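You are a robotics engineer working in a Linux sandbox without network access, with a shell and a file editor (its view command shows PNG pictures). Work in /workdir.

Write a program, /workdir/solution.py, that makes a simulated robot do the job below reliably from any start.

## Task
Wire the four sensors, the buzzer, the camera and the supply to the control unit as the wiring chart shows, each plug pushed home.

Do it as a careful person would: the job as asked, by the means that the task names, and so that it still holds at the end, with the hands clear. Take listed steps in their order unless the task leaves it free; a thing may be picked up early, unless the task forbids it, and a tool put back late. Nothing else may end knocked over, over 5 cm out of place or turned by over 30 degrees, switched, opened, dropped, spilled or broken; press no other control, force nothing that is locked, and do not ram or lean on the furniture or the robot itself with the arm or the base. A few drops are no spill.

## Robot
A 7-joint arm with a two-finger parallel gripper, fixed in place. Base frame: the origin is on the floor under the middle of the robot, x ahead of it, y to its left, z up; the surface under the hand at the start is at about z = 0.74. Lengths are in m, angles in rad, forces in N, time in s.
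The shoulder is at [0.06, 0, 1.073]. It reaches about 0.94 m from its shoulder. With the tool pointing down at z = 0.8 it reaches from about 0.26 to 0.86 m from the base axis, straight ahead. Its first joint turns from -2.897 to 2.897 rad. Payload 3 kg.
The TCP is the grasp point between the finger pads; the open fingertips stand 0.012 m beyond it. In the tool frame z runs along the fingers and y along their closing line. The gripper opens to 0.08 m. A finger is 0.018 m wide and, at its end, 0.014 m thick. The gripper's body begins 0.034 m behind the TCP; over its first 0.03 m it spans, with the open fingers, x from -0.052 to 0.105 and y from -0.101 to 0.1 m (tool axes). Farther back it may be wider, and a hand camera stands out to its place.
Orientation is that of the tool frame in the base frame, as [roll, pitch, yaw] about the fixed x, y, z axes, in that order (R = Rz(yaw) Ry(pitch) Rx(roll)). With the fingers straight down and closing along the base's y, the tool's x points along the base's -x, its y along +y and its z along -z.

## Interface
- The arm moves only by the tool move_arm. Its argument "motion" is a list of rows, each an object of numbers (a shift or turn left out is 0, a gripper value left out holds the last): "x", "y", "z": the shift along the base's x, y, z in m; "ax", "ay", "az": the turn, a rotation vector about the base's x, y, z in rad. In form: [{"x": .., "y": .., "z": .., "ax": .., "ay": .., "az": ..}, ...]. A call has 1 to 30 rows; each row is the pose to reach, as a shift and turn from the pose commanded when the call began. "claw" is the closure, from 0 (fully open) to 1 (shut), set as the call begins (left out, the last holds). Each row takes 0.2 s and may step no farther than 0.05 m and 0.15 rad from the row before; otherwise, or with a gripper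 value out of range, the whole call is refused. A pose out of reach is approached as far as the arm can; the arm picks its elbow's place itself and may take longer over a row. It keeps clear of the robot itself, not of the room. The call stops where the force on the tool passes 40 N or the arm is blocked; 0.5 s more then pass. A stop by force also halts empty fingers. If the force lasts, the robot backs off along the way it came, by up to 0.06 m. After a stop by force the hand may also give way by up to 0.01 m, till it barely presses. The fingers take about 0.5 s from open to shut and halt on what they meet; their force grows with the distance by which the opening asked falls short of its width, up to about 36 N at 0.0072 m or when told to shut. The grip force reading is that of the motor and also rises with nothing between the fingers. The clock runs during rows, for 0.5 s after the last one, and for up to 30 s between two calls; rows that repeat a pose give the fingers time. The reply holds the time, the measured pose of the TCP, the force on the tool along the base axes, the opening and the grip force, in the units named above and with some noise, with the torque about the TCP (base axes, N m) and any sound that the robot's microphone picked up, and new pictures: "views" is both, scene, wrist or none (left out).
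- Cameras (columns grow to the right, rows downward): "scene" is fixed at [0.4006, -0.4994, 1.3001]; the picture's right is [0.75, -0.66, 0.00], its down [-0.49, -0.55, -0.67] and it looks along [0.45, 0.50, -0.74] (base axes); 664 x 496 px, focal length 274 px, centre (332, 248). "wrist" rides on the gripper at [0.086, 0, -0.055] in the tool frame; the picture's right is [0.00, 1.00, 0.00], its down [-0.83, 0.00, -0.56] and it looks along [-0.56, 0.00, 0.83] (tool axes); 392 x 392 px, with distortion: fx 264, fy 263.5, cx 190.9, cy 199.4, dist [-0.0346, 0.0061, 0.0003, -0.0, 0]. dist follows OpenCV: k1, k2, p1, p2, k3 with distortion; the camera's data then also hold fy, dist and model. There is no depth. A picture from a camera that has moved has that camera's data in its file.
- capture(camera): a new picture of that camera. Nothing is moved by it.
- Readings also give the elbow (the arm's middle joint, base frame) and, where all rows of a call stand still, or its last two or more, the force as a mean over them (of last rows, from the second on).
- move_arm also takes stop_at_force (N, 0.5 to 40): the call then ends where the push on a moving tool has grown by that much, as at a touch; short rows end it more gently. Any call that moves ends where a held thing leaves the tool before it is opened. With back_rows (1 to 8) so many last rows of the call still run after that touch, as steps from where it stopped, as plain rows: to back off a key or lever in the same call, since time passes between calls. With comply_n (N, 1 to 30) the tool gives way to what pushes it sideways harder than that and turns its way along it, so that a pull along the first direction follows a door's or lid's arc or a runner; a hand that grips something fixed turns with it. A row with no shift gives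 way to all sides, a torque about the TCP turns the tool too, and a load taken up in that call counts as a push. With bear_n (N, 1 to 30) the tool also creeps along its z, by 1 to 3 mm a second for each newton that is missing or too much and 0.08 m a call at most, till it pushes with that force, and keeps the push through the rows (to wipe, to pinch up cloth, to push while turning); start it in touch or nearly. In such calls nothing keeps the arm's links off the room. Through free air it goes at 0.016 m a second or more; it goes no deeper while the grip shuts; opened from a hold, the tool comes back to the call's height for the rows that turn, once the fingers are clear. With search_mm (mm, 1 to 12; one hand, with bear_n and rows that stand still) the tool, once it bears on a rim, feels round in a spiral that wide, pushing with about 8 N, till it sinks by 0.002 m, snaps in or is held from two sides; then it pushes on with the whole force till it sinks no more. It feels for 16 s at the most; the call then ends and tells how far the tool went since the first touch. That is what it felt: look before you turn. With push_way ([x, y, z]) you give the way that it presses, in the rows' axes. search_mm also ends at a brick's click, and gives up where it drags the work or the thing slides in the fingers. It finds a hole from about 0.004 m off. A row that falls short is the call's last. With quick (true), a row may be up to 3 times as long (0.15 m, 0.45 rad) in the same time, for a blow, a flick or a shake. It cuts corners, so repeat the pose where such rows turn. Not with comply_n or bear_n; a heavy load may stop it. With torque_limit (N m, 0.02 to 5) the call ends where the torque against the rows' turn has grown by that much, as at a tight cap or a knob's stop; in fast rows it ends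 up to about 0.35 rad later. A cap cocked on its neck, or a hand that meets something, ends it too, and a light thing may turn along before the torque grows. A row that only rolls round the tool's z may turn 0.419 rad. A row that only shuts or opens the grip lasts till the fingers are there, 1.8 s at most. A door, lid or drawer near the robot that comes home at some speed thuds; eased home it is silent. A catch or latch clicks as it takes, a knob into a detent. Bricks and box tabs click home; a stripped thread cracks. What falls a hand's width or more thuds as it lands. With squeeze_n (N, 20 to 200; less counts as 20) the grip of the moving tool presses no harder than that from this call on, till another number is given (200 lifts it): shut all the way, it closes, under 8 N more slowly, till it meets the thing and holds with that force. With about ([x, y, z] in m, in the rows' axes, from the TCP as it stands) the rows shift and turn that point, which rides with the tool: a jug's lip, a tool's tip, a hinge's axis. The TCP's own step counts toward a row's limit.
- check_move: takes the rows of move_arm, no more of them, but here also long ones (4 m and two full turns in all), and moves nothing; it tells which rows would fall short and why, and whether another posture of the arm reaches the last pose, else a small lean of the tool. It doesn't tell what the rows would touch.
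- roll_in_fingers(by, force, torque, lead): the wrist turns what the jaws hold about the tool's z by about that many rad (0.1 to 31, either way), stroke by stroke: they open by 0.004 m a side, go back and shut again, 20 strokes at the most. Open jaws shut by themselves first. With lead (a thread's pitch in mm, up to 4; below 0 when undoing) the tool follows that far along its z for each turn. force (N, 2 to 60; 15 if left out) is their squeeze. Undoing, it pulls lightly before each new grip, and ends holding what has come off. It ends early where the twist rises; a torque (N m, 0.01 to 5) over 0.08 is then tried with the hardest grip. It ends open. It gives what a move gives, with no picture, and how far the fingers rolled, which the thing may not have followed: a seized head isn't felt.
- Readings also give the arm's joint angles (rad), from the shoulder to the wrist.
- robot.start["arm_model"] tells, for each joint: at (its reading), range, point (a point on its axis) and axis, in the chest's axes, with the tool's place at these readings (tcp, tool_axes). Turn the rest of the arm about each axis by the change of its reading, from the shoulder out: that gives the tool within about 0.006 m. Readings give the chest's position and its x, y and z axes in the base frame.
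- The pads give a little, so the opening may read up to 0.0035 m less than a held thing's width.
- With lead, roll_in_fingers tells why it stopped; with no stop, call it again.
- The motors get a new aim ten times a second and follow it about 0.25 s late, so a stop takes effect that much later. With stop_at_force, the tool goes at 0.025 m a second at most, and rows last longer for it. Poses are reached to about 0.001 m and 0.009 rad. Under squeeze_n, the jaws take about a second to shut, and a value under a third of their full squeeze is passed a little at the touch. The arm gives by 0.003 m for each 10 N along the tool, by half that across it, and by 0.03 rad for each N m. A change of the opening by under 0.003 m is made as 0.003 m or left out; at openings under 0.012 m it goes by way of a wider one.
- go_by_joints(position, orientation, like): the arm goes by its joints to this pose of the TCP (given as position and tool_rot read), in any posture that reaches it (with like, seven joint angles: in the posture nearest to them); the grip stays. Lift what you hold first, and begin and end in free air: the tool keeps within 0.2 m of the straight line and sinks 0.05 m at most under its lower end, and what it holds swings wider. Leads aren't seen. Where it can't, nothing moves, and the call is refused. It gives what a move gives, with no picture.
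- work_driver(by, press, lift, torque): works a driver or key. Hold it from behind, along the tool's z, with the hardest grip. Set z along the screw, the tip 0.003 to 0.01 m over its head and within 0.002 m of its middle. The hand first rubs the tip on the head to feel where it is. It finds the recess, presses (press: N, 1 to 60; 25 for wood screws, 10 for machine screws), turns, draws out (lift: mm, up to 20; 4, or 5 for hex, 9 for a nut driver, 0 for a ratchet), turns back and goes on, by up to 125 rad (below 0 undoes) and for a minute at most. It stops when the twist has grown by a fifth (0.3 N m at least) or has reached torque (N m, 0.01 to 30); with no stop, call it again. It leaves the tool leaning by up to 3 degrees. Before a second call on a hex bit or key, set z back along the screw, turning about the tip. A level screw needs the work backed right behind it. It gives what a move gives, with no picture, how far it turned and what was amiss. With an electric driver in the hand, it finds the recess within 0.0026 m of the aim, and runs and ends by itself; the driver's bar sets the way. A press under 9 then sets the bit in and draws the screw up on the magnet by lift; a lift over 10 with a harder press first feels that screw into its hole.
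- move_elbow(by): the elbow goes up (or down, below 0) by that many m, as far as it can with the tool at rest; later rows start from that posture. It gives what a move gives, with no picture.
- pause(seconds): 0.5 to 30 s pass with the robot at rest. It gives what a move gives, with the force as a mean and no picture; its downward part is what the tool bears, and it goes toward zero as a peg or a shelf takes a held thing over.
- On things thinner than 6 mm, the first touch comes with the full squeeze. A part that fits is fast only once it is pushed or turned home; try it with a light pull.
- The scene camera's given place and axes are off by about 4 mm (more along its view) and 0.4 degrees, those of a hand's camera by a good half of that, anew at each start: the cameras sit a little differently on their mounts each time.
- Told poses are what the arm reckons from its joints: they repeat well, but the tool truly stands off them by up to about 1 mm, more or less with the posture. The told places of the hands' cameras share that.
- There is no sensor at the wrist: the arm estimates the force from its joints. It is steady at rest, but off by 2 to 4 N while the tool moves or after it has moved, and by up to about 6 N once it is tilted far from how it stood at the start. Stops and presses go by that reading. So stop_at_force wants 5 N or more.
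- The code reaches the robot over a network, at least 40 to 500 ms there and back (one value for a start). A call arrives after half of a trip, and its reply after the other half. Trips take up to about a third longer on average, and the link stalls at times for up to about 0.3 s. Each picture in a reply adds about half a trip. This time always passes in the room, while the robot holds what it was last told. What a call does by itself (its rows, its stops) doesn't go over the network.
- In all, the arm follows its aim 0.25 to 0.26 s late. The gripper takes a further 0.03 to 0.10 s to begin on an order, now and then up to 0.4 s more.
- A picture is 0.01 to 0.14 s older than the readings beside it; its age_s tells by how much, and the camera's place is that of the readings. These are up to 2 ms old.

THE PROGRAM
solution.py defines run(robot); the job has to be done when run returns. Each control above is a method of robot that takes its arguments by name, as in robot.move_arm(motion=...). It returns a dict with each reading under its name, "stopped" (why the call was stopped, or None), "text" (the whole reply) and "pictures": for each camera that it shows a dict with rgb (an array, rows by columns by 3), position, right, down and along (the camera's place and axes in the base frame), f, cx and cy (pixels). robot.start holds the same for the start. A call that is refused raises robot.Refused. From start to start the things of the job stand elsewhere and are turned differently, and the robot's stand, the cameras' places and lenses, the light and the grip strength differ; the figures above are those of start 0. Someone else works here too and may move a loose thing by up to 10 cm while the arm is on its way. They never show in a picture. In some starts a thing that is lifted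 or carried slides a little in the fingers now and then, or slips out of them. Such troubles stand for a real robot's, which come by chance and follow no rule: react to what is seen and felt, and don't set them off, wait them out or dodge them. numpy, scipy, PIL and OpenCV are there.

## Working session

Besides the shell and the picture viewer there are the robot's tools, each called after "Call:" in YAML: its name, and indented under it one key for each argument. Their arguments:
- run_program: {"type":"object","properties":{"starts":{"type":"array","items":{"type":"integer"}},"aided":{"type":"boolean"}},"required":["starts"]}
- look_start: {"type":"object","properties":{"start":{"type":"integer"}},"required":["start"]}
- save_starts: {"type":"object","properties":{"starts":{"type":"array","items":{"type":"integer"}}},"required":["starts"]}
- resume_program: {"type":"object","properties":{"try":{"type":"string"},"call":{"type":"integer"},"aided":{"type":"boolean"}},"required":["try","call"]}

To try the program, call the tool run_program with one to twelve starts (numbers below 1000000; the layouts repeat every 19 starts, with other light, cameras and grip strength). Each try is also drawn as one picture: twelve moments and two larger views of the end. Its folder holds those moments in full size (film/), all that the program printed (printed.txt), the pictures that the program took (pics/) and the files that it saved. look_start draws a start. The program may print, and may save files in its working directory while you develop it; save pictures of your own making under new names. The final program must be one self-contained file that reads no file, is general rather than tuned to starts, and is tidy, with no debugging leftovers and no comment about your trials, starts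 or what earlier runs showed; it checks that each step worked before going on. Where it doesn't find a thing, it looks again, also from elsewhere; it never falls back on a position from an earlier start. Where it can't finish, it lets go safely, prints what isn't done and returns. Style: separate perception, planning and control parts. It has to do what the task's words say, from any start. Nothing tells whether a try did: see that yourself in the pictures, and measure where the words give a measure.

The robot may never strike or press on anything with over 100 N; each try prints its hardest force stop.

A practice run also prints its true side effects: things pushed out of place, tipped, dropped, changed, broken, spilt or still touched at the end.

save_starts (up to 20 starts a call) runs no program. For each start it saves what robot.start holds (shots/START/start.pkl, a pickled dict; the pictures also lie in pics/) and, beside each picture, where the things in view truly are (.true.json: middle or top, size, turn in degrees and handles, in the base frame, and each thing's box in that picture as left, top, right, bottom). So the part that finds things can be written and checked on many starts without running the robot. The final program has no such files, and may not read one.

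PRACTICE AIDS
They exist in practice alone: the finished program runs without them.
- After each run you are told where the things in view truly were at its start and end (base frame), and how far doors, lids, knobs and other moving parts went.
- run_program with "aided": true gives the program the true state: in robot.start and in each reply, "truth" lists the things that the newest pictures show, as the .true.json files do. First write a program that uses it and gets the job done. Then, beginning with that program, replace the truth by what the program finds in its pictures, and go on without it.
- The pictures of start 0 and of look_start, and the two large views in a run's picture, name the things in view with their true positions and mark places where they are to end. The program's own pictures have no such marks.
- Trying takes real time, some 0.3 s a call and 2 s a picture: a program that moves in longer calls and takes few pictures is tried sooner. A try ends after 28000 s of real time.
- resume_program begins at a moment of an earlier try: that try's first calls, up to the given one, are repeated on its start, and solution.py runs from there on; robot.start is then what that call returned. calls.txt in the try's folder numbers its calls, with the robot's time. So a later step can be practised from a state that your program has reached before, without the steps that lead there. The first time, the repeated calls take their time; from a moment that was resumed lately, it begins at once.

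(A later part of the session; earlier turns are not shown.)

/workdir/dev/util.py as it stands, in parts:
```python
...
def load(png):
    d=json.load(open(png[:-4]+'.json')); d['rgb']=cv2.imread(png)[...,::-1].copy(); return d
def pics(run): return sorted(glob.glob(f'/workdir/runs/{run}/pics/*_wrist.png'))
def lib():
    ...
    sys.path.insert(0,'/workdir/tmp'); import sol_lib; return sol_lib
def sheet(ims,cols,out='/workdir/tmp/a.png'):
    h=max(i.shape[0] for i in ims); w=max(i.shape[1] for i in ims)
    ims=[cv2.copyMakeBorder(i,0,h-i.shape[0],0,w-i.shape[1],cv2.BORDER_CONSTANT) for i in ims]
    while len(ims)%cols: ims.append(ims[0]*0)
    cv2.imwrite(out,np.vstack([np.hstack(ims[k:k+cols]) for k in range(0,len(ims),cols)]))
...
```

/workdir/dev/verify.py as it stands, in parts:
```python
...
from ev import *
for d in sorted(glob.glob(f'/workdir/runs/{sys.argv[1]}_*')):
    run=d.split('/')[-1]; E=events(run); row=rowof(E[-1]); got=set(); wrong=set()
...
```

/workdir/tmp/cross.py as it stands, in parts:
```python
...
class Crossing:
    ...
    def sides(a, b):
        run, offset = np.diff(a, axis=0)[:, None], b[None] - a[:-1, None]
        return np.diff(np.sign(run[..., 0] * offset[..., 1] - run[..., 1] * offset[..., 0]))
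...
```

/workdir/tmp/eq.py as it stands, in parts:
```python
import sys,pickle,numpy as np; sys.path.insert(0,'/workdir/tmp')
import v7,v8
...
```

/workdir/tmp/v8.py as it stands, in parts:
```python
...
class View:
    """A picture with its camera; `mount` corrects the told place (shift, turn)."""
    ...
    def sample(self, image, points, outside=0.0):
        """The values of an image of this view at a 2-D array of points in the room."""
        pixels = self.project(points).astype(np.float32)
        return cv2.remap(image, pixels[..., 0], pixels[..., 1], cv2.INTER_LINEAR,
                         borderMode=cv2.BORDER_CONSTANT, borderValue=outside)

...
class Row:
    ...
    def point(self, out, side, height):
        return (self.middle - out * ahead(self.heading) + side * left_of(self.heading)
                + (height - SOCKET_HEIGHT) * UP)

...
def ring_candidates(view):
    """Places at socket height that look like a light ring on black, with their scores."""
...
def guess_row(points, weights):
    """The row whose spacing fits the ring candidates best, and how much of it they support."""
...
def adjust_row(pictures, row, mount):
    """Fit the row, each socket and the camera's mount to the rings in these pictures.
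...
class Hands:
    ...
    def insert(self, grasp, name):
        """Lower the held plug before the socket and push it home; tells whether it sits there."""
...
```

Call:
run_program:
  starts: [1009,1010,1011,1014,1017,1022,1023,1019,1018,1016,1021,1025]
  aided: false

```text
start 1009: the program ran to its end; ended at 1487 s after 635 calls; force stops 0; side effects: none; picture: runs/023_start1009/film.png
truly, at the start (base frame, m): black lead middle [0.018, 0.634, 0.744]; black plug middle [0.111, 0.713, 0.748], turned -63.0 degrees; black plug middle [0.137, 0.65, 0.748], turned -68.0 degrees; black lead middle [0.136, 0.643, 0.743]; black plug middle [0.204, 0.743, 0.748], turned -49.0 degrees; black plug middle [0.237, 0.705, 0.748], turned -49.0 degrees; black lead middle [0.301, 0.389, 0.743]; black plug middle [0.355, 0.495, 0.748], turned -39.0 degrees; black plug middle [0.394, 0.464, 0.748], turned -39.0 degrees; black lead middle [0.448, 0.234, 0.743]; black plug middle [0.482, 0.348, 0.748], turned -28.0 degrees; black plug middle [0.526, 0.324, 0.748], turned -28.0 degrees; blue lead middle [0.549, 0.214, 0.743]; blue plug middle [0.6, 0.321, 0.748], turned -38.0 degrees; blue plug middle [0.64, 0.291, 0.748], turned -38.0 degrees; yellow lead middle [0.197, 0.566, 0.743]
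truly, at the end (base frame, m): black lead middle [0.197, 0.65, 0.768]; black plug middle [0.347, 0.636, 0.774], turned -45.0 degrees; black plug middle [0.183, 0.799, 0.775], turned 75.0 degrees; black lead middle [0.304, 0.616, 0.758]; black plug middle [0.401, 0.582, 0.774], turned -45.0 degrees; black plug middle [0.261, 0.721, 0.775], turned -45.0 degrees; black lead middle [0.293, 0.54, 0.755]; black plug middle [0.427, 0.555, 0.774], turned 134.0 degrees; black plug middle [0.3, 0.682, 0.774], turned -45.0 degrees; black lead middle [0.224, 0.611, 0.755]; black plug middle [0.222, 0.76, 0.773], turned -44.0 degrees; black plug middle [0.374, 0.609, 0.774], turned -46.0 degrees; blue lead middle [0.491, 0.436, 0.753]; blue plug middle [0.56, 0.422, 0.775], turned -45.0 degrees; blue plug middle [0.454, 0.528, 0.774], turned -45.0 degrees; yellow lead middle [0.473, 0.357, 0.754]
All fourteen plugs are home.

start 1010: the program ran to its end; ended at 1537 s after 625 calls; force stops 0; side effects: none; picture: runs/023_start1010/film.png
truly, at the start (base frame, m): black lead middle [0.142, 0.55, 0.743]; black plug middle [0.227, 0.634, 0.748], turned -57.0 degrees; black plug middle [0.254, 0.592, 0.748], turned -57.0 degrees; black lead middle [0.226, 0.384, 0.743]; black plug middle [0.258, 0.499, 0.748], turned -28.0 degrees; black plug middle [0.302, 0.476, 0.748], turned -28.0 degrees; black lead middle [0.43, 0.254, 0.743]; black plug middle [0.432, 0.368, 0.748], turned -18.0 degrees; black plug middle [0.484, 0.366, 0.748], turned -14.0 degrees; black lead middle [0.497, 0.084, 0.746]; black plug middle [0.534, 0.201, 0.748], turned -30.0 degrees; black plug middle [0.582, 0.165, 0.748], turned -33.0 degrees; blue lead middle [0.532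, 0.085, 0.744]; blue plug middle [0.631, 0.149, 0.748], turned -71.0 degrees; blue plug middle [0.651, 0.101, 0.748], turned -65.0 degrees; yellow lead middle [0.313, 0.328, 0.743]
truly, at the end (base frame, m): black lead middle [0.269, 0.501, 0.756]; black plug middle [0.254, 0.657, 0.774], turned -44.0 degrees; black plug middle [0.418, 0.494, 0.774], turned -45.0 degrees; black lead middle [0.324, 0.443, 0.756]; black plug middle [0.471, 0.44, 0.773], turned -46.0 degrees; black plug middle [0.332, 0.58, 0.774], turned 135.0 degrees; black lead middle [0.322, 0.476, 0.771]; black plug middle [0.444, 0.467, 0.774], turned 134.0 degrees; black plug middle [0.293, 0.618, 0.774], turned -45.0 degrees; black lead middle [0.357, 0.402, 0.759]; black plug middle [0.371, 0.541, 0.774], turned -45.0 degrees; black plug middle [0.498, 0.413, 0.774], turned -45.0 degrees; blue lead middle [0.5, 0.256, 0.755]; blue plug middle [0.525, 0.386, 0.774], turned 73.0 degrees; blue plug middle [0.63, 0.281, 0.774], turned -45.0 degrees; yellow lead middle [0.558, 0.215, 0.768]
All fourteen plugs are home.

start 1011: the program ran to its end; ended at 1780 s after 716 calls; force stops 0; side effects: none; picture: runs/023_start1011/film.png
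truly, at the start (base frame, m): black lead middle [0.184, 0.568, 0.743]; black plug middle [0.268, 0.653, 0.748], turned -57.0 degrees; black plug middle [0.295, 0.611, 0.748], turned -57.0 degrees; black lead middle [0.22, 0.391, 0.743]; black plug middle [0.287, 0.49, 0.748], turned -46.0 degrees; black plug middle [0.321, 0.454, 0.748], turned -46.0 degrees; black lead middle [0.437, 0.324, 0.743]; black plug middle [0.485, 0.433, 0.748], turned -36.0 degrees; black plug middle [0.526, 0.404, 0.748], turned -36.0 degrees; black lead middle [0.543, 0.147, 0.744]; black plug middle [0.577, 0.26, 0.748], turned -29.0 degrees; black plug middle [0.623, 0.237, 0.748], turned -31.0 degrees; blue lead middle [0.568, 0.158, 0.746]; blue plug middle [0.677, 0.206, 0.748], turned -79.0 degrees; blue plug middle [0.687, 0.156, 0.748], turned -78.0 degrees; yellow lead middle [0.349, 0.423, 0.743]
truly, at the end (base frame, m): black lead middle [0.31, 0.538, 0.756]; black plug middle [0.453, 0.529, 0.774], turned 134.0 degrees; black plug middle [0.289, 0.692, 0.774], turned -45.0 degrees; black lead middle [0.382, 0.473, 0.755]; black plug middle [0.507, 0.475, 0.774], turned -45.0 degrees; black plug middle [0.367, 0.615, 0.774], turned -46.0 degrees; black lead middle [0.328, 0.508, 0.755]; black plug middle [0.329, 0.654, 0.774], turned -44.0 degrees; black plug middle [0.48, 0.503, 0.774], turned -46.0 degrees; black lead middle [0.395, 0.435, 0.755]; black plug middle [0.406, 0.576, 0.775], turned -45.0 degrees; black plug middle [0.534, 0.449, 0.774], turned -45.0 degrees; blue lead middle [0.543, 0.285, 0.762]; blue plug middle [0.56, 0.422, 0.774], turned 135.0 degrees; blue plug middle [0.666, 0.317, 0.774], turned -45.0 degrees; yellow lead middle [0.588, 0.268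, 0.767]
All fourteen plugs are home.

start 1014: the program ran to its end; ended at 1489 s after 628 calls; force stops 0; side effects: none; picture: runs/023_start1014/film.png
truly, at the start (base frame, m): black lead middle [0.622, 0.29, 0.743]; black plug middle [0.736, 0.253, 0.748], turned -120.0 degrees; black plug middle [0.71, 0.21, 0.748], turned -120.0 degrees; black lead middle [0.603, 0.154, 0.743]; black plug middle [0.723, 0.157, 0.748], turned -101.0 degrees; black plug middle [0.713, 0.108, 0.748], turned -101.0 degrees; black lead middle [0.628, -0.107, 0.743]; black plug middle [0.732, -0.043, 0.748], turned -65.0 degrees; black plug middle [0.741, -0.089, 0.748], turned -67.0 degrees; black lead middle [0.594, -0.331, 0.743]; black plug middle [0.673, -0.242, 0.748], turned -54.0 degrees; black plug middle [0.702, -0.282, 0.748], turned -54.0 degrees; blue lead middle [0.632, -0.422, 0.743]; blue plug middle [0.737, -0.366, 0.748], turned -74.0 degrees; blue plug middle [0.751, -0.414, 0.748], turned -74.0 degrees; yellow lead middle [0.58, 0.006, 0.743]
truly, at the end (base frame, m): black lead middle [0.702, 0.177, 0.767]; black plug middle [0.794, 0.054, 0.774], turned -90.0 degrees; black plug middle [0.795, 0.285, 0.774], turned 90.0 degrees; black lead middle [0.688, 0.074, 0.755]; black plug middle [0.794, 0.175, 0.774], turned -89.0 degrees; black plug middle [0.794, -0.022, 0.774], turned -90.0 degrees; black lead middle [0.687, 0.032, 0.753]; black plug middle [0.794, 0.121, 0.774], turned -91.0 degrees; black plug middle [0.795, -0.06, 0.774], turned -91.0 degrees; black lead middle [0.691, 0.121, 0.757]; black plug middle [0.795, 0.23, 0.774], turned -90.0 degrees; black plug middle [0.795, 0.016, 0.774], turned -90.0 degrees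; blue lead middle [0.684, -0.173, 0.754]; blue plug middle [0.794, -0.098, 0.774], turned -90.0 degrees; blue plug middle [0.794, -0.247, 0.774], turned -90.0 degrees; yellow lead middle [0.686, -0.228, 0.756]
All fourteen plugs are home.

start 1017: the program ran to its end; ended at 1636 s after 667 calls; force stops 0; side effects: none; picture: runs/023_start1017/film.png
truly, at the start (base frame, m): black lead middle [0.125, 0.614, 0.743]; black plug middle [0.186, 0.716, 0.748], turned -43.0 degrees; black plug middle [0.223, 0.682, 0.748], turned -43.0 degrees; black lead middle [0.159, 0.522, 0.743]; black plug middle [0.23, 0.618, 0.748], turned -49.0 degrees; black plug middle [0.263, 0.581, 0.748], turned -49.0 degrees; black lead middle [0.348, 0.371, 0.743]; black plug middle [0.378, 0.486, 0.748], turned -27.0 degrees; black plug middle [0.423, 0.463, 0.748], turned -27.0 degrees; black lead middle [0.412, 0.22, 0.743]; black plug middle [0.492, 0.308, 0.748], turned -54.0 degrees; black plug middle [0.521, 0.268, 0.748], turned -54.0 degrees; blue lead middle [0.574, 0.156, 0.743]; blue plug middle [0.599, 0.273, 0.748], turned -24.0 degrees; blue plug middle [0.645, 0.252, 0.748], turned -24.0 degrees; yellow lead middle [0.235, 0.469, 0.743]
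truly, at the end (base frame, m): black lead middle [0.229, 0.621, 0.769]; black plug middle [0.219, 0.763, 0.775], turned 135.0 degrees; black lead middle [0.329, 0.588, 0.752]; black plug middle [0.436, 0.546, 0.774], turned -45.0 degrees; black plug middle [0.297, 0.686, 0.774], turned -45.0 degrees; black lead middle [0.331, 0.504, 0.755]; black plug middle [0.463, 0.52, 0.774], turned 135.0 degrees; black plug middle [0.336, 0.647, 0.774], turned -45.0 degrees; black lead middle [0.261, 0.575, 0.756]; black plug middle [0.258, 0.725, 0.774], turned -45.0 degrees; blue lead middle [0.462, 0.364, 0.753]; yellow lead middle [0.524, 0.323, 0.769]; red lead middle [0.583, 0.331, 0.768]; red plug middle [0.701, 0.282, 0.774], turned -45.0 degrees
All fourteen plugs are home.

start 1022: the program ran to its end; ended at 1680 s after 782 calls; force stops 0; side effects: none; picture: runs/023_start1022/film.png
truly, at the start (base frame, m): black lead middle [0.102, 0.659, 0.743]; black plug middle [0.188, 0.741, 0.748], turned -58.0 degrees; black plug middle [0.215, 0.699, 0.748], turned -58.0 degrees; black lead middle [0.185, 0.502, 0.743]; black plug middle [0.247, 0.604, 0.748], turned -43.0 degrees; black plug middle [0.283, 0.569, 0.748], turned -43.0 degrees; black lead middle [0.34, 0.407, 0.743]; black plug middle [0.399, 0.51, 0.748], turned -42.0 degrees; black plug middle [0.436, 0.477, 0.748], turned -42.0 degrees; black lead middle [0.454, 0.22, 0.743]; black plug middle [0.52, 0.319, 0.748], turned -46.0 degrees; black plug middle [0.555, 0.283, 0.748], turned -46.0 degrees; blue lead middle [0.594, 0.17, 0.743]; blue plug middle [0.655, 0.272, 0.748], turned -43.0 degrees; blue plug middle [0.692, 0.238, 0.748], turned -43.0 degrees; yellow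 lead middle [0.287, 0.491, 0.743]
truly, at the end (base frame, m): black lead middle [0.231, 0.609, 0.756]; black plug middle [0.219, 0.763, 0.774], turned -45.0 degrees; black plug middle [0.382, 0.6, 0.774], turned -45.0 degrees; black lead middle [0.323, 0.507, 0.753]; black plug middle [0.336, 0.646, 0.774], turned -44.0 degrees; black plug middle [0.463, 0.52, 0.774], turned -46.0 degrees; black lead middle [0.292, 0.541, 0.754]; black plug middle [0.297, 0.685, 0.774], turned -44.0 degrees; black plug middle [0.436, 0.546, 0.774], turned -45.0 degrees; black lead middle [0.261, 0.574, 0.758]; black plug middle [0.258, 0.724, 0.775], turned -45.0 degrees; black plug middle [0.409, 0.573, 0.774], turned -45.0 degrees; blue lead middle [0.527, 0.403, 0.753]; blue plug middle [0.595, 0.387, 0.775], turned -45.0 degrees; blue plug middle [0.49, 0.493, 0.774], turned -45.0 degrees; yellow lead middle [0.504, 0.326, 0.753]
All fourteen plugs are home.

start 1023: the program ran to its end; ended at 1718 s after 752 calls; force stops 0; side effects: none; picture: runs/023_start1023/film.png
truly, at the start (base frame, m): black lead middle [0.246, 0.451, 0.744]; black plug middle [0.291, 0.564, 0.748], turned -33.0 degrees; black plug middle [0.328, 0.533, 0.748], turned -31.0 degrees; black lead middle [0.295, 0.402, 0.744]; black plug middle [0.366, 0.481, 0.748], turned -59.0 degrees; black plug middle [0.396, 0.477, 0.748], turned -46.0 degrees; black lead middle [0.511, 0.323, 0.743]; black plug middle [0.561, 0.431, 0.748], turned -37.0 degrees; black plug middle [0.601, 0.401, 0.748], turned -37.0 degrees; black lead middle [0.597, 0.14, 0.744]; black plug middle [0.644, 0.257, 0.748], turned -30.0 degrees; black plug middle [0.668, 0.223, 0.748], turned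 -26.0 degrees; blue lead middle [0.664, 0.109, 0.744]; blue plug middle [0.75, 0.192, 0.748], turned -56.0 degrees; blue plug middle [0.775, 0.15, 0.748], turned -58.0 degrees; yellow lead middle [0.414, 0.387, 0.743]
truly, at the end (base frame, m): black lead middle [0.402, 0.521, 0.768]; black plug middle [0.399, 0.654, 0.774], turned 134.0 degrees; black lead middle [0.371, 0.54, 0.754]; black plug middle [0.36, 0.693, 0.774], turned -45.0 degrees; black lead middle [0.473, 0.497, 0.767]; black plug middle [0.577, 0.475, 0.774], turned -45.0 degrees; black plug middle [0.438, 0.615, 0.774], turned -45.0 degrees; black lead middle [0.464, 0.436, 0.756]; black plug middle [0.477, 0.576, 0.774], turned -45.0 degrees; black plug middle [0.604, 0.449, 0.774], turned -45.0 degrees; blue lead middle [0.612, 0.293, 0.768]; blue plug middle [0.736, 0.317, 0.774], turned 100.0 degrees; yellow lead middle [0.662, 0.257, 0.77]; yellow plug middle [0.786, 0.267, 0.774], turned 135.0 degrees; yellow plug middle [0.658, 0.395, 0.774], turned -44.0 degrees; red lead middle [0.691, 0.223, 0.77]
All fourteen plugs are home.

start 1019: the program ran to its end; ended at 1624 s after 719 calls; force stops 0; side effects: none; picture: runs/023_start1019/film.png
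truly, at the start (base frame, m): black lead middle [0.144, 0.553, 0.744]; black plug middle [0.138, 0.673, 0.748], turned -10.0 degrees; black plug middle [0.187, 0.663, 0.748], turned -12.0 degrees; black lead middle [0.187, 0.483, 0.744]; black plug middle [0.221, 0.598, 0.748], turned -30.0 degrees; black plug middle [0.263, 0.573, 0.748], turned -31.0 degrees; black lead middle [0.387, 0.384, 0.744]; black plug middle [0.422, 0.5, 0.748], turned -29.0 degrees; black plug middle [0.463, 0.472, 0.748], turned -30.0 degrees; black lead middle [0.419, 0.224, 0.745]; black plug middle [0.506, 0.3, 0.748], turned -65.0 degrees; black plug middle [0.535, 0.26, 0.748], turned -62.0 degrees; blue lead middle [0.549, 0.116, 0.743]; blue plug middle [0.596, 0.225, 0.748], turned -36.0 degrees; blue plug middle [0.637, 0.195, 0.748], turned -36.0 degrees; yellow lead middle [0.297, 0.448, 0.743]
truly, at the end (base frame, m): black lead middle [0.261, 0.573, 0.766]; black plug middle [0.409, 0.573, 0.774], turned 136.0 degrees; black plug middle [0.258, 0.724, 0.774], turned 136.0 degrees; black lead middle [0.268, 0.632, 0.752]; black plug middle [0.382, 0.6, 0.774], turned -45.0 degrees; black plug middle [0.219, 0.763, 0.774], turned -45.0 degrees; black lead middle [0.288, 0.554, 0.767]; black plug middle [0.436, 0.546, 0.774], turned -45.0 degrees; black plug middle [0.297, 0.685, 0.774], turned 135.0 degrees; black lead middle [0.323, 0.507, 0.756]; black plug middle [0.335, 0.647, 0.775], turned -45.0 degrees; black plug middle [0.463, 0.52, 0.774], turned -45.0 degrees; blue lead middle [0.527, 0.403, 0.752]; blue plug middle [0.595, 0.387, 0.774], turned -45.0 degrees; blue plug middle [0.49, 0.493, 0.774], turned -45.0 degrees; yellow lead middle [0.556, 0.353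, 0.762]
All fourteen plugs are home.

start 1018: the program ran to its end; ended at 1814 s after 817 calls; force stops 0; side effects: none; picture: runs/023_start1018/film.png
truly, at the start (base frame, m): black lead middle [0.113, 0.529, 0.745]; black plug middle [0.152, 0.639, 0.748], turned -35.0 degrees; black plug middle [0.2, 0.613, 0.749], turned -35.0 degrees; black lead middle [0.161, 0.559, 0.744]; black plug middle [0.186, 0.653, 0.748], turned -44.0 degrees; black plug middle [0.256, 0.659, 0.748], turned -38.0 degrees; black lead middle [0.273, 0.446, 0.743]; black plug middle [0.366, 0.52, 0.748], turned -64.0 degrees; black plug middle [0.388, 0.475, 0.748], turned -64.0 degrees; black lead middle [0.43, 0.298, 0.744]; black plug middle [0.499, 0.391, 0.748], turned -51.0 degrees; black plug middle [0.535, 0.358, 0.748], turned -53.0 degrees; blue lead middle [0.491, 0.159, 0.743]; blue plug middle [0.519, 0.275, 0.748], turned -26.0 degrees; blue plug middle [0.564, 0.253, 0.748], turned -26.0 degrees; yellow lead middle [0.2, 0.536, 0.744]
truly, at the end (base frame, m): black lead middle [0.2, 0.653, 0.767]; black plug middle [0.347, 0.635, 0.774], turned -45.0 degrees; black plug middle [0.184, 0.799, 0.774], turned 135.0 degrees; black lead middle [0.342, 0.583, 0.751]; black plug middle [0.428, 0.555, 0.774], turned -45.0 degrees; black plug middle [0.3, 0.682, 0.774], turned -45.0 degrees; black lead middle [0.23, 0.607, 0.757]; black plug middle [0.223, 0.76, 0.774], turned -44.0 degrees; black plug middle [0.374, 0.609, 0.774], turned -45.0 degrees; black lead middle [0.25, 0.585, 0.753]; black plug middle [0.261, 0.721, 0.774], turned -45.0 degrees; black plug middle [0.4, 0.582, 0.774], turned -46.0 degrees; blue lead middle [0.452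, 0.394, 0.768]; blue plug middle [0.559, 0.422, 0.774], turned 135.0 degrees; blue plug middle [0.455, 0.528, 0.774], turned -44.0 degrees; yellow lead middle [0.471, 0.371, 0.762]
All fourteen plugs are home.

start 1016: the program ran to its end; ended at 1709 s after 741 calls; force stops 0; side effects: none; picture: runs/023_start1016/film.png
truly, at the start (base frame, m): black lead middle [0.231, 0.388, 0.743]; black plug middle [0.292, 0.49, 0.748], turned -43.0 degrees; black plug middle [0.329, 0.457, 0.748], turned -43.0 degrees; black lead middle [0.305, 0.464, 0.745]; black plug middle [0.342, 0.576, 0.748], turned -33.0 degrees; black plug middle [0.384, 0.548, 0.748], turned -33.0 degrees; black lead middle [0.458, 0.313, 0.744]; black plug middle [0.532, 0.405, 0.748], turned -48.0 degrees; black plug middle [0.565, 0.368, 0.748], turned -49.0 degrees; black lead middle [0.586, 0.1, 0.744]; black plug middle [0.617, 0.219, 0.748], turned -21.0 degrees; black plug middle [0.653, 0.189, 0.748], turned -22.0 degrees; blue lead middle [0.68, 0.089, 0.743]; blue plug middle [0.772, 0.163, 0.748], turned -62.0 degrees; blue plug middle [0.795, 0.119, 0.748], turned -63.0 degrees; yellow lead middle [0.397, 0.367, 0.744]
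truly, at the end (base frame, m): black lead middle [0.335, 0.515, 0.768]; black plug middle [0.488, 0.494, 0.774], turned -45.0 degrees; black plug middle [0.325, 0.657, 0.774], turned 135.0 degrees; black lead middle [0.4, 0.434, 0.753]; black plug middle [0.403, 0.58, 0.774], turned -45.0 degrees; black plug middle [0.542, 0.44, 0.774], turned -46.0 degrees; black lead middle [0.466, 0.451, 0.753]; black plug middle [0.569, 0.413, 0.774], turned -45.0 degrees; black plug middle [0.442, 0.541, 0.775], turned -45.0 degrees; black lead middle [0.367, 0.469, 0.757]; black plug middle [0.364, 0.618, 0.774], turned -45.0 degrees; black plug middle [0.515, 0.467, 0.774], turned -46.0 degrees; blue lead middle [0.634, 0.297, 0.753]; blue plug middle [0.701, 0.281, 0.774], turned -45.0 degrees; blue plug middle [0.596, 0.386, 0.774], turned -45.0 degrees; yellow lead middle [0.612, 0.218, 0.757]
All fourteen plugs are home.

start 1021: the program ran to its end; ended at 1576 s after 679 calls; force stops 0; side effects: none; picture: runs/023_start1021/film.png
truly, at the start (base frame, m): black lead middle [0.092, 0.521, 0.745]; black plug middle [0.151, 0.63, 0.748], turned -36.0 degrees; black plug middle [0.179, 0.593, 0.748], turned -36.0 degrees; black lead middle [0.128, 0.486, 0.744]; black plug middle [0.219, 0.563, 0.748], turned -57.0 degrees; black plug middle [0.242, 0.52, 0.748], turned -64.0 degrees; black lead middle [0.377, 0.381, 0.743]; black plug middle [0.408, 0.496, 0.748], turned -27.0 degrees; black plug middle [0.453, 0.473, 0.748], turned -27.0 degrees; black lead middle [0.521, 0.249, 0.743]; black plug middle [0.553, 0.364, 0.748], turned -27.0 degrees; black plug middle [0.597, 0.341, 0.748], turned -27.0 degrees; blue lead middle [0.585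, 0.15, 0.743]; blue plug middle [0.626, 0.261, 0.748], turned -32.0 degrees; blue plug middle [0.668, 0.235, 0.748], turned -32.0 degrees; yellow lead middle [0.243, 0.516, 0.743]
truly, at the end (base frame, m): black lead middle [0.322, 0.582, 0.771]; black plug middle [0.436, 0.546, 0.774], turned -45.0 degrees; black plug middle [0.297, 0.686, 0.774], turned -45.0 degrees; black lead middle [0.236, 0.606, 0.753]; black plug middle [0.219, 0.763, 0.774], turned -44.0 degrees; black plug middle [0.382, 0.6, 0.774], turned -45.0 degrees; black lead middle [0.32, 0.541, 0.766]; black plug middle [0.463, 0.52, 0.774], turned -46.0 degrees; black plug middle [0.336, 0.647, 0.774], turned 135.0 degrees; black lead middle [0.26, 0.576, 0.755]; black plug middle [0.258, 0.724, 0.774], turned -44.0 degrees; black plug middle [0.409, 0.573, 0.774], turned -45.0 degrees; blue lead middle [0.527, 0.403, 0.753]; blue plug middle [0.595, 0.387, 0.775], turned -46.0 degrees; blue plug middle [0.49, 0.493, 0.774], turned -45.0 degrees; yellow lead middle [0.512, 0.321, 0.762]
All fourteen plugs are home.

start 1025: the program ran to its end; ended at 1564 s after 650 calls; force stops 0; side effects: none; picture: runs/023_start1025/film.png
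truly, at the start (base frame, m): black lead middle [0.446, 0.318, 0.743]; black plug middle [0.563, 0.297, 0.748], turned -88.0 degrees; black lead middle [0.422, 0.139, 0.743]; black plug middle [0.522, 0.205, 0.748], turned -69.0 degrees; black plug middle [0.54, 0.158, 0.748], turned -69.0 degrees; black lead middle [0.484, 0.033, 0.743]; black plug middle [0.603, 0.025, 0.748], turned -106.0 degrees; black plug middle [0.59, -0.023, 0.748], turned -106.0 degrees; black lead middle [0.437, -0.192, 0.744]; black plug middle [0.557, -0.177, 0.748], turned -95.0 degrees; black plug middle [0.548, -0.227, 0.748], turned -96.0 degrees; blue lead middle [0.437, -0.275, 0.744]; blue plug middle [0.55, -0.31, 0.748], turned -118.0 degrees; blue plug middle [0.528, -0.355, 0.748], turned -119.0 degrees; yellow lead middle [0.501, 0.119, 0.749]; yellow plug middle [0.617, 0.145, 0.748], turned -92.0 degrees
truly, at the end (base frame, m): black lead middle [0.555, 0.221, 0.769]; black plug middle [0.645, 0.104, 0.774], turned -90.0 degrees; black plug middle [0.644, 0.335, 0.774], turned 90.0 degrees; black lead middle [0.541, 0.178, 0.754]; black plug middle [0.644, 0.28, 0.774], turned -89.0 degrees; black plug middle [0.644, 0.067, 0.774], turned -91.0 degrees; black lead middle [0.54, 0.138, 0.753]; black plug middle [0.644, 0.225, 0.774], turned -90.0 degrees; black plug middle [0.645, 0.029, 0.774], turned -91.0 degrees; black lead middle [0.537, 0.079, 0.754]; black plug middle [0.645, 0.17, 0.774], turned -90.0 degrees; black plug middle [0.645, -0.01, 0.774], turned -90.0 degrees; blue lead middle [0.534, -0.128, 0.753]; blue plug middle [0.645, -0.048, 0.774], turned -89.0 degrees; blue plug middle [0.645, -0.197, 0.774], turned -90.0 degrees; yellow lead middle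 [0.549, -0.19, 0.764]
All fourteen plugs are home.
```

```bash
cd /workdir; cat > dev/endview.py <<'E'
"""endview.py prefix : the last survey of each try, rectified at the plugs' top, with the outline of a seated plug"""
import sys,glob,json,cv2,numpy as np; sys.path.insert(0,'/workdir/tmp')
import v8 as S
def pic(f):
    c=json.load(open(f[:-4]+'.json')); c['rgb']=cv2.imread(f)[...,::-1]; return c
ims=[]
for d in sorted(glob.glob(f'/workdir/runs/{sys.argv[1]}_*')):
    F=sorted(glob.glob(d+'/pics/*_wrist.png'),key=lambda f:int(f.split('/')[-1].split('_')[0]))
    row,_=S.guess_row(*S.ring_candidates(S.View(pic(F[0])))); m=np.zeros(6)
    for _ in range(2): row,m,seen=S.adjust_row([pic(f) for f in F[1:7]],row,m)
    V=[S.View(pic(f),m) for f in F[-4:]]; p=0.00105
    side,out=np.meshgrid(np.arange(0.38,-0.37,-p),np.arange(-0.02,0.21,p))
    P=row.point(out[...,None],side[...,None],0.042)
    best=np.argmin([abs(side-row.side(v.place)) for v in V],axis=0)
    im=np.ascontiguousarray(np.choose(best[...,None],[v.sample(v.rgb,P) for v in V])[...,::-1])
    for s in row.sides.values():
        x,y=int((0.38-s)/p),int(0.05/p)
        for dx in (-1,1): cv2.line(im,(x+dx*9,y),(x+dx*14,y),(0,255,0),1)
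    cv2.putText(im,d.split('start')[1],(4,im.shape[0]-6),0,0.6,(0,255,0),2); ims.append(im)
while len(ims)%2: ims.append(0*ims[0])
cv2.imwrite('/workdir/tmp/a.png',np.vstack([np.hstack(ims[i:i+2]) for i in range(0,len(ims),2)]))
E
python3 dev/endview.py 023; md5sum solution.py runs/023_start1009/solution.py; cat runs/023_*/printed.txt | sort | uniq -c; grep -ci "thud\|pop" runs/023_*/calls.txt | tr '\n' ' '; head -3 runs/023_start1009/calls.txt
```

```text
9832d2ebdc6ed686c5e775d4545a4bd3  solution.py
9832d2ebdc6ed686c5e775d4545a4bd3  runs/023_start1009/solution.py
     12 All fourteen plugs are home.
runs/023_start1009/calls.txt:0 runs/023_start1010/calls.txt:0 runs/023_start1011/calls.txt:0 runs/023_start1014/calls.txt:0 runs/023_start1016/calls.txt:0 runs/023_start1017/calls.txt:0 runs/023_start1018/calls.txt:0 runs/023_start1019/calls.txt:0 runs/023_start1021/calls.txt:0 runs/023_start1022/calls.txt:0 runs/023_start1023/calls.txt:0 runs/023_start1025/calls.txt:0 1 0.5 s check_move
2 2.7 s move_arm
3 2.9 s check_move
```

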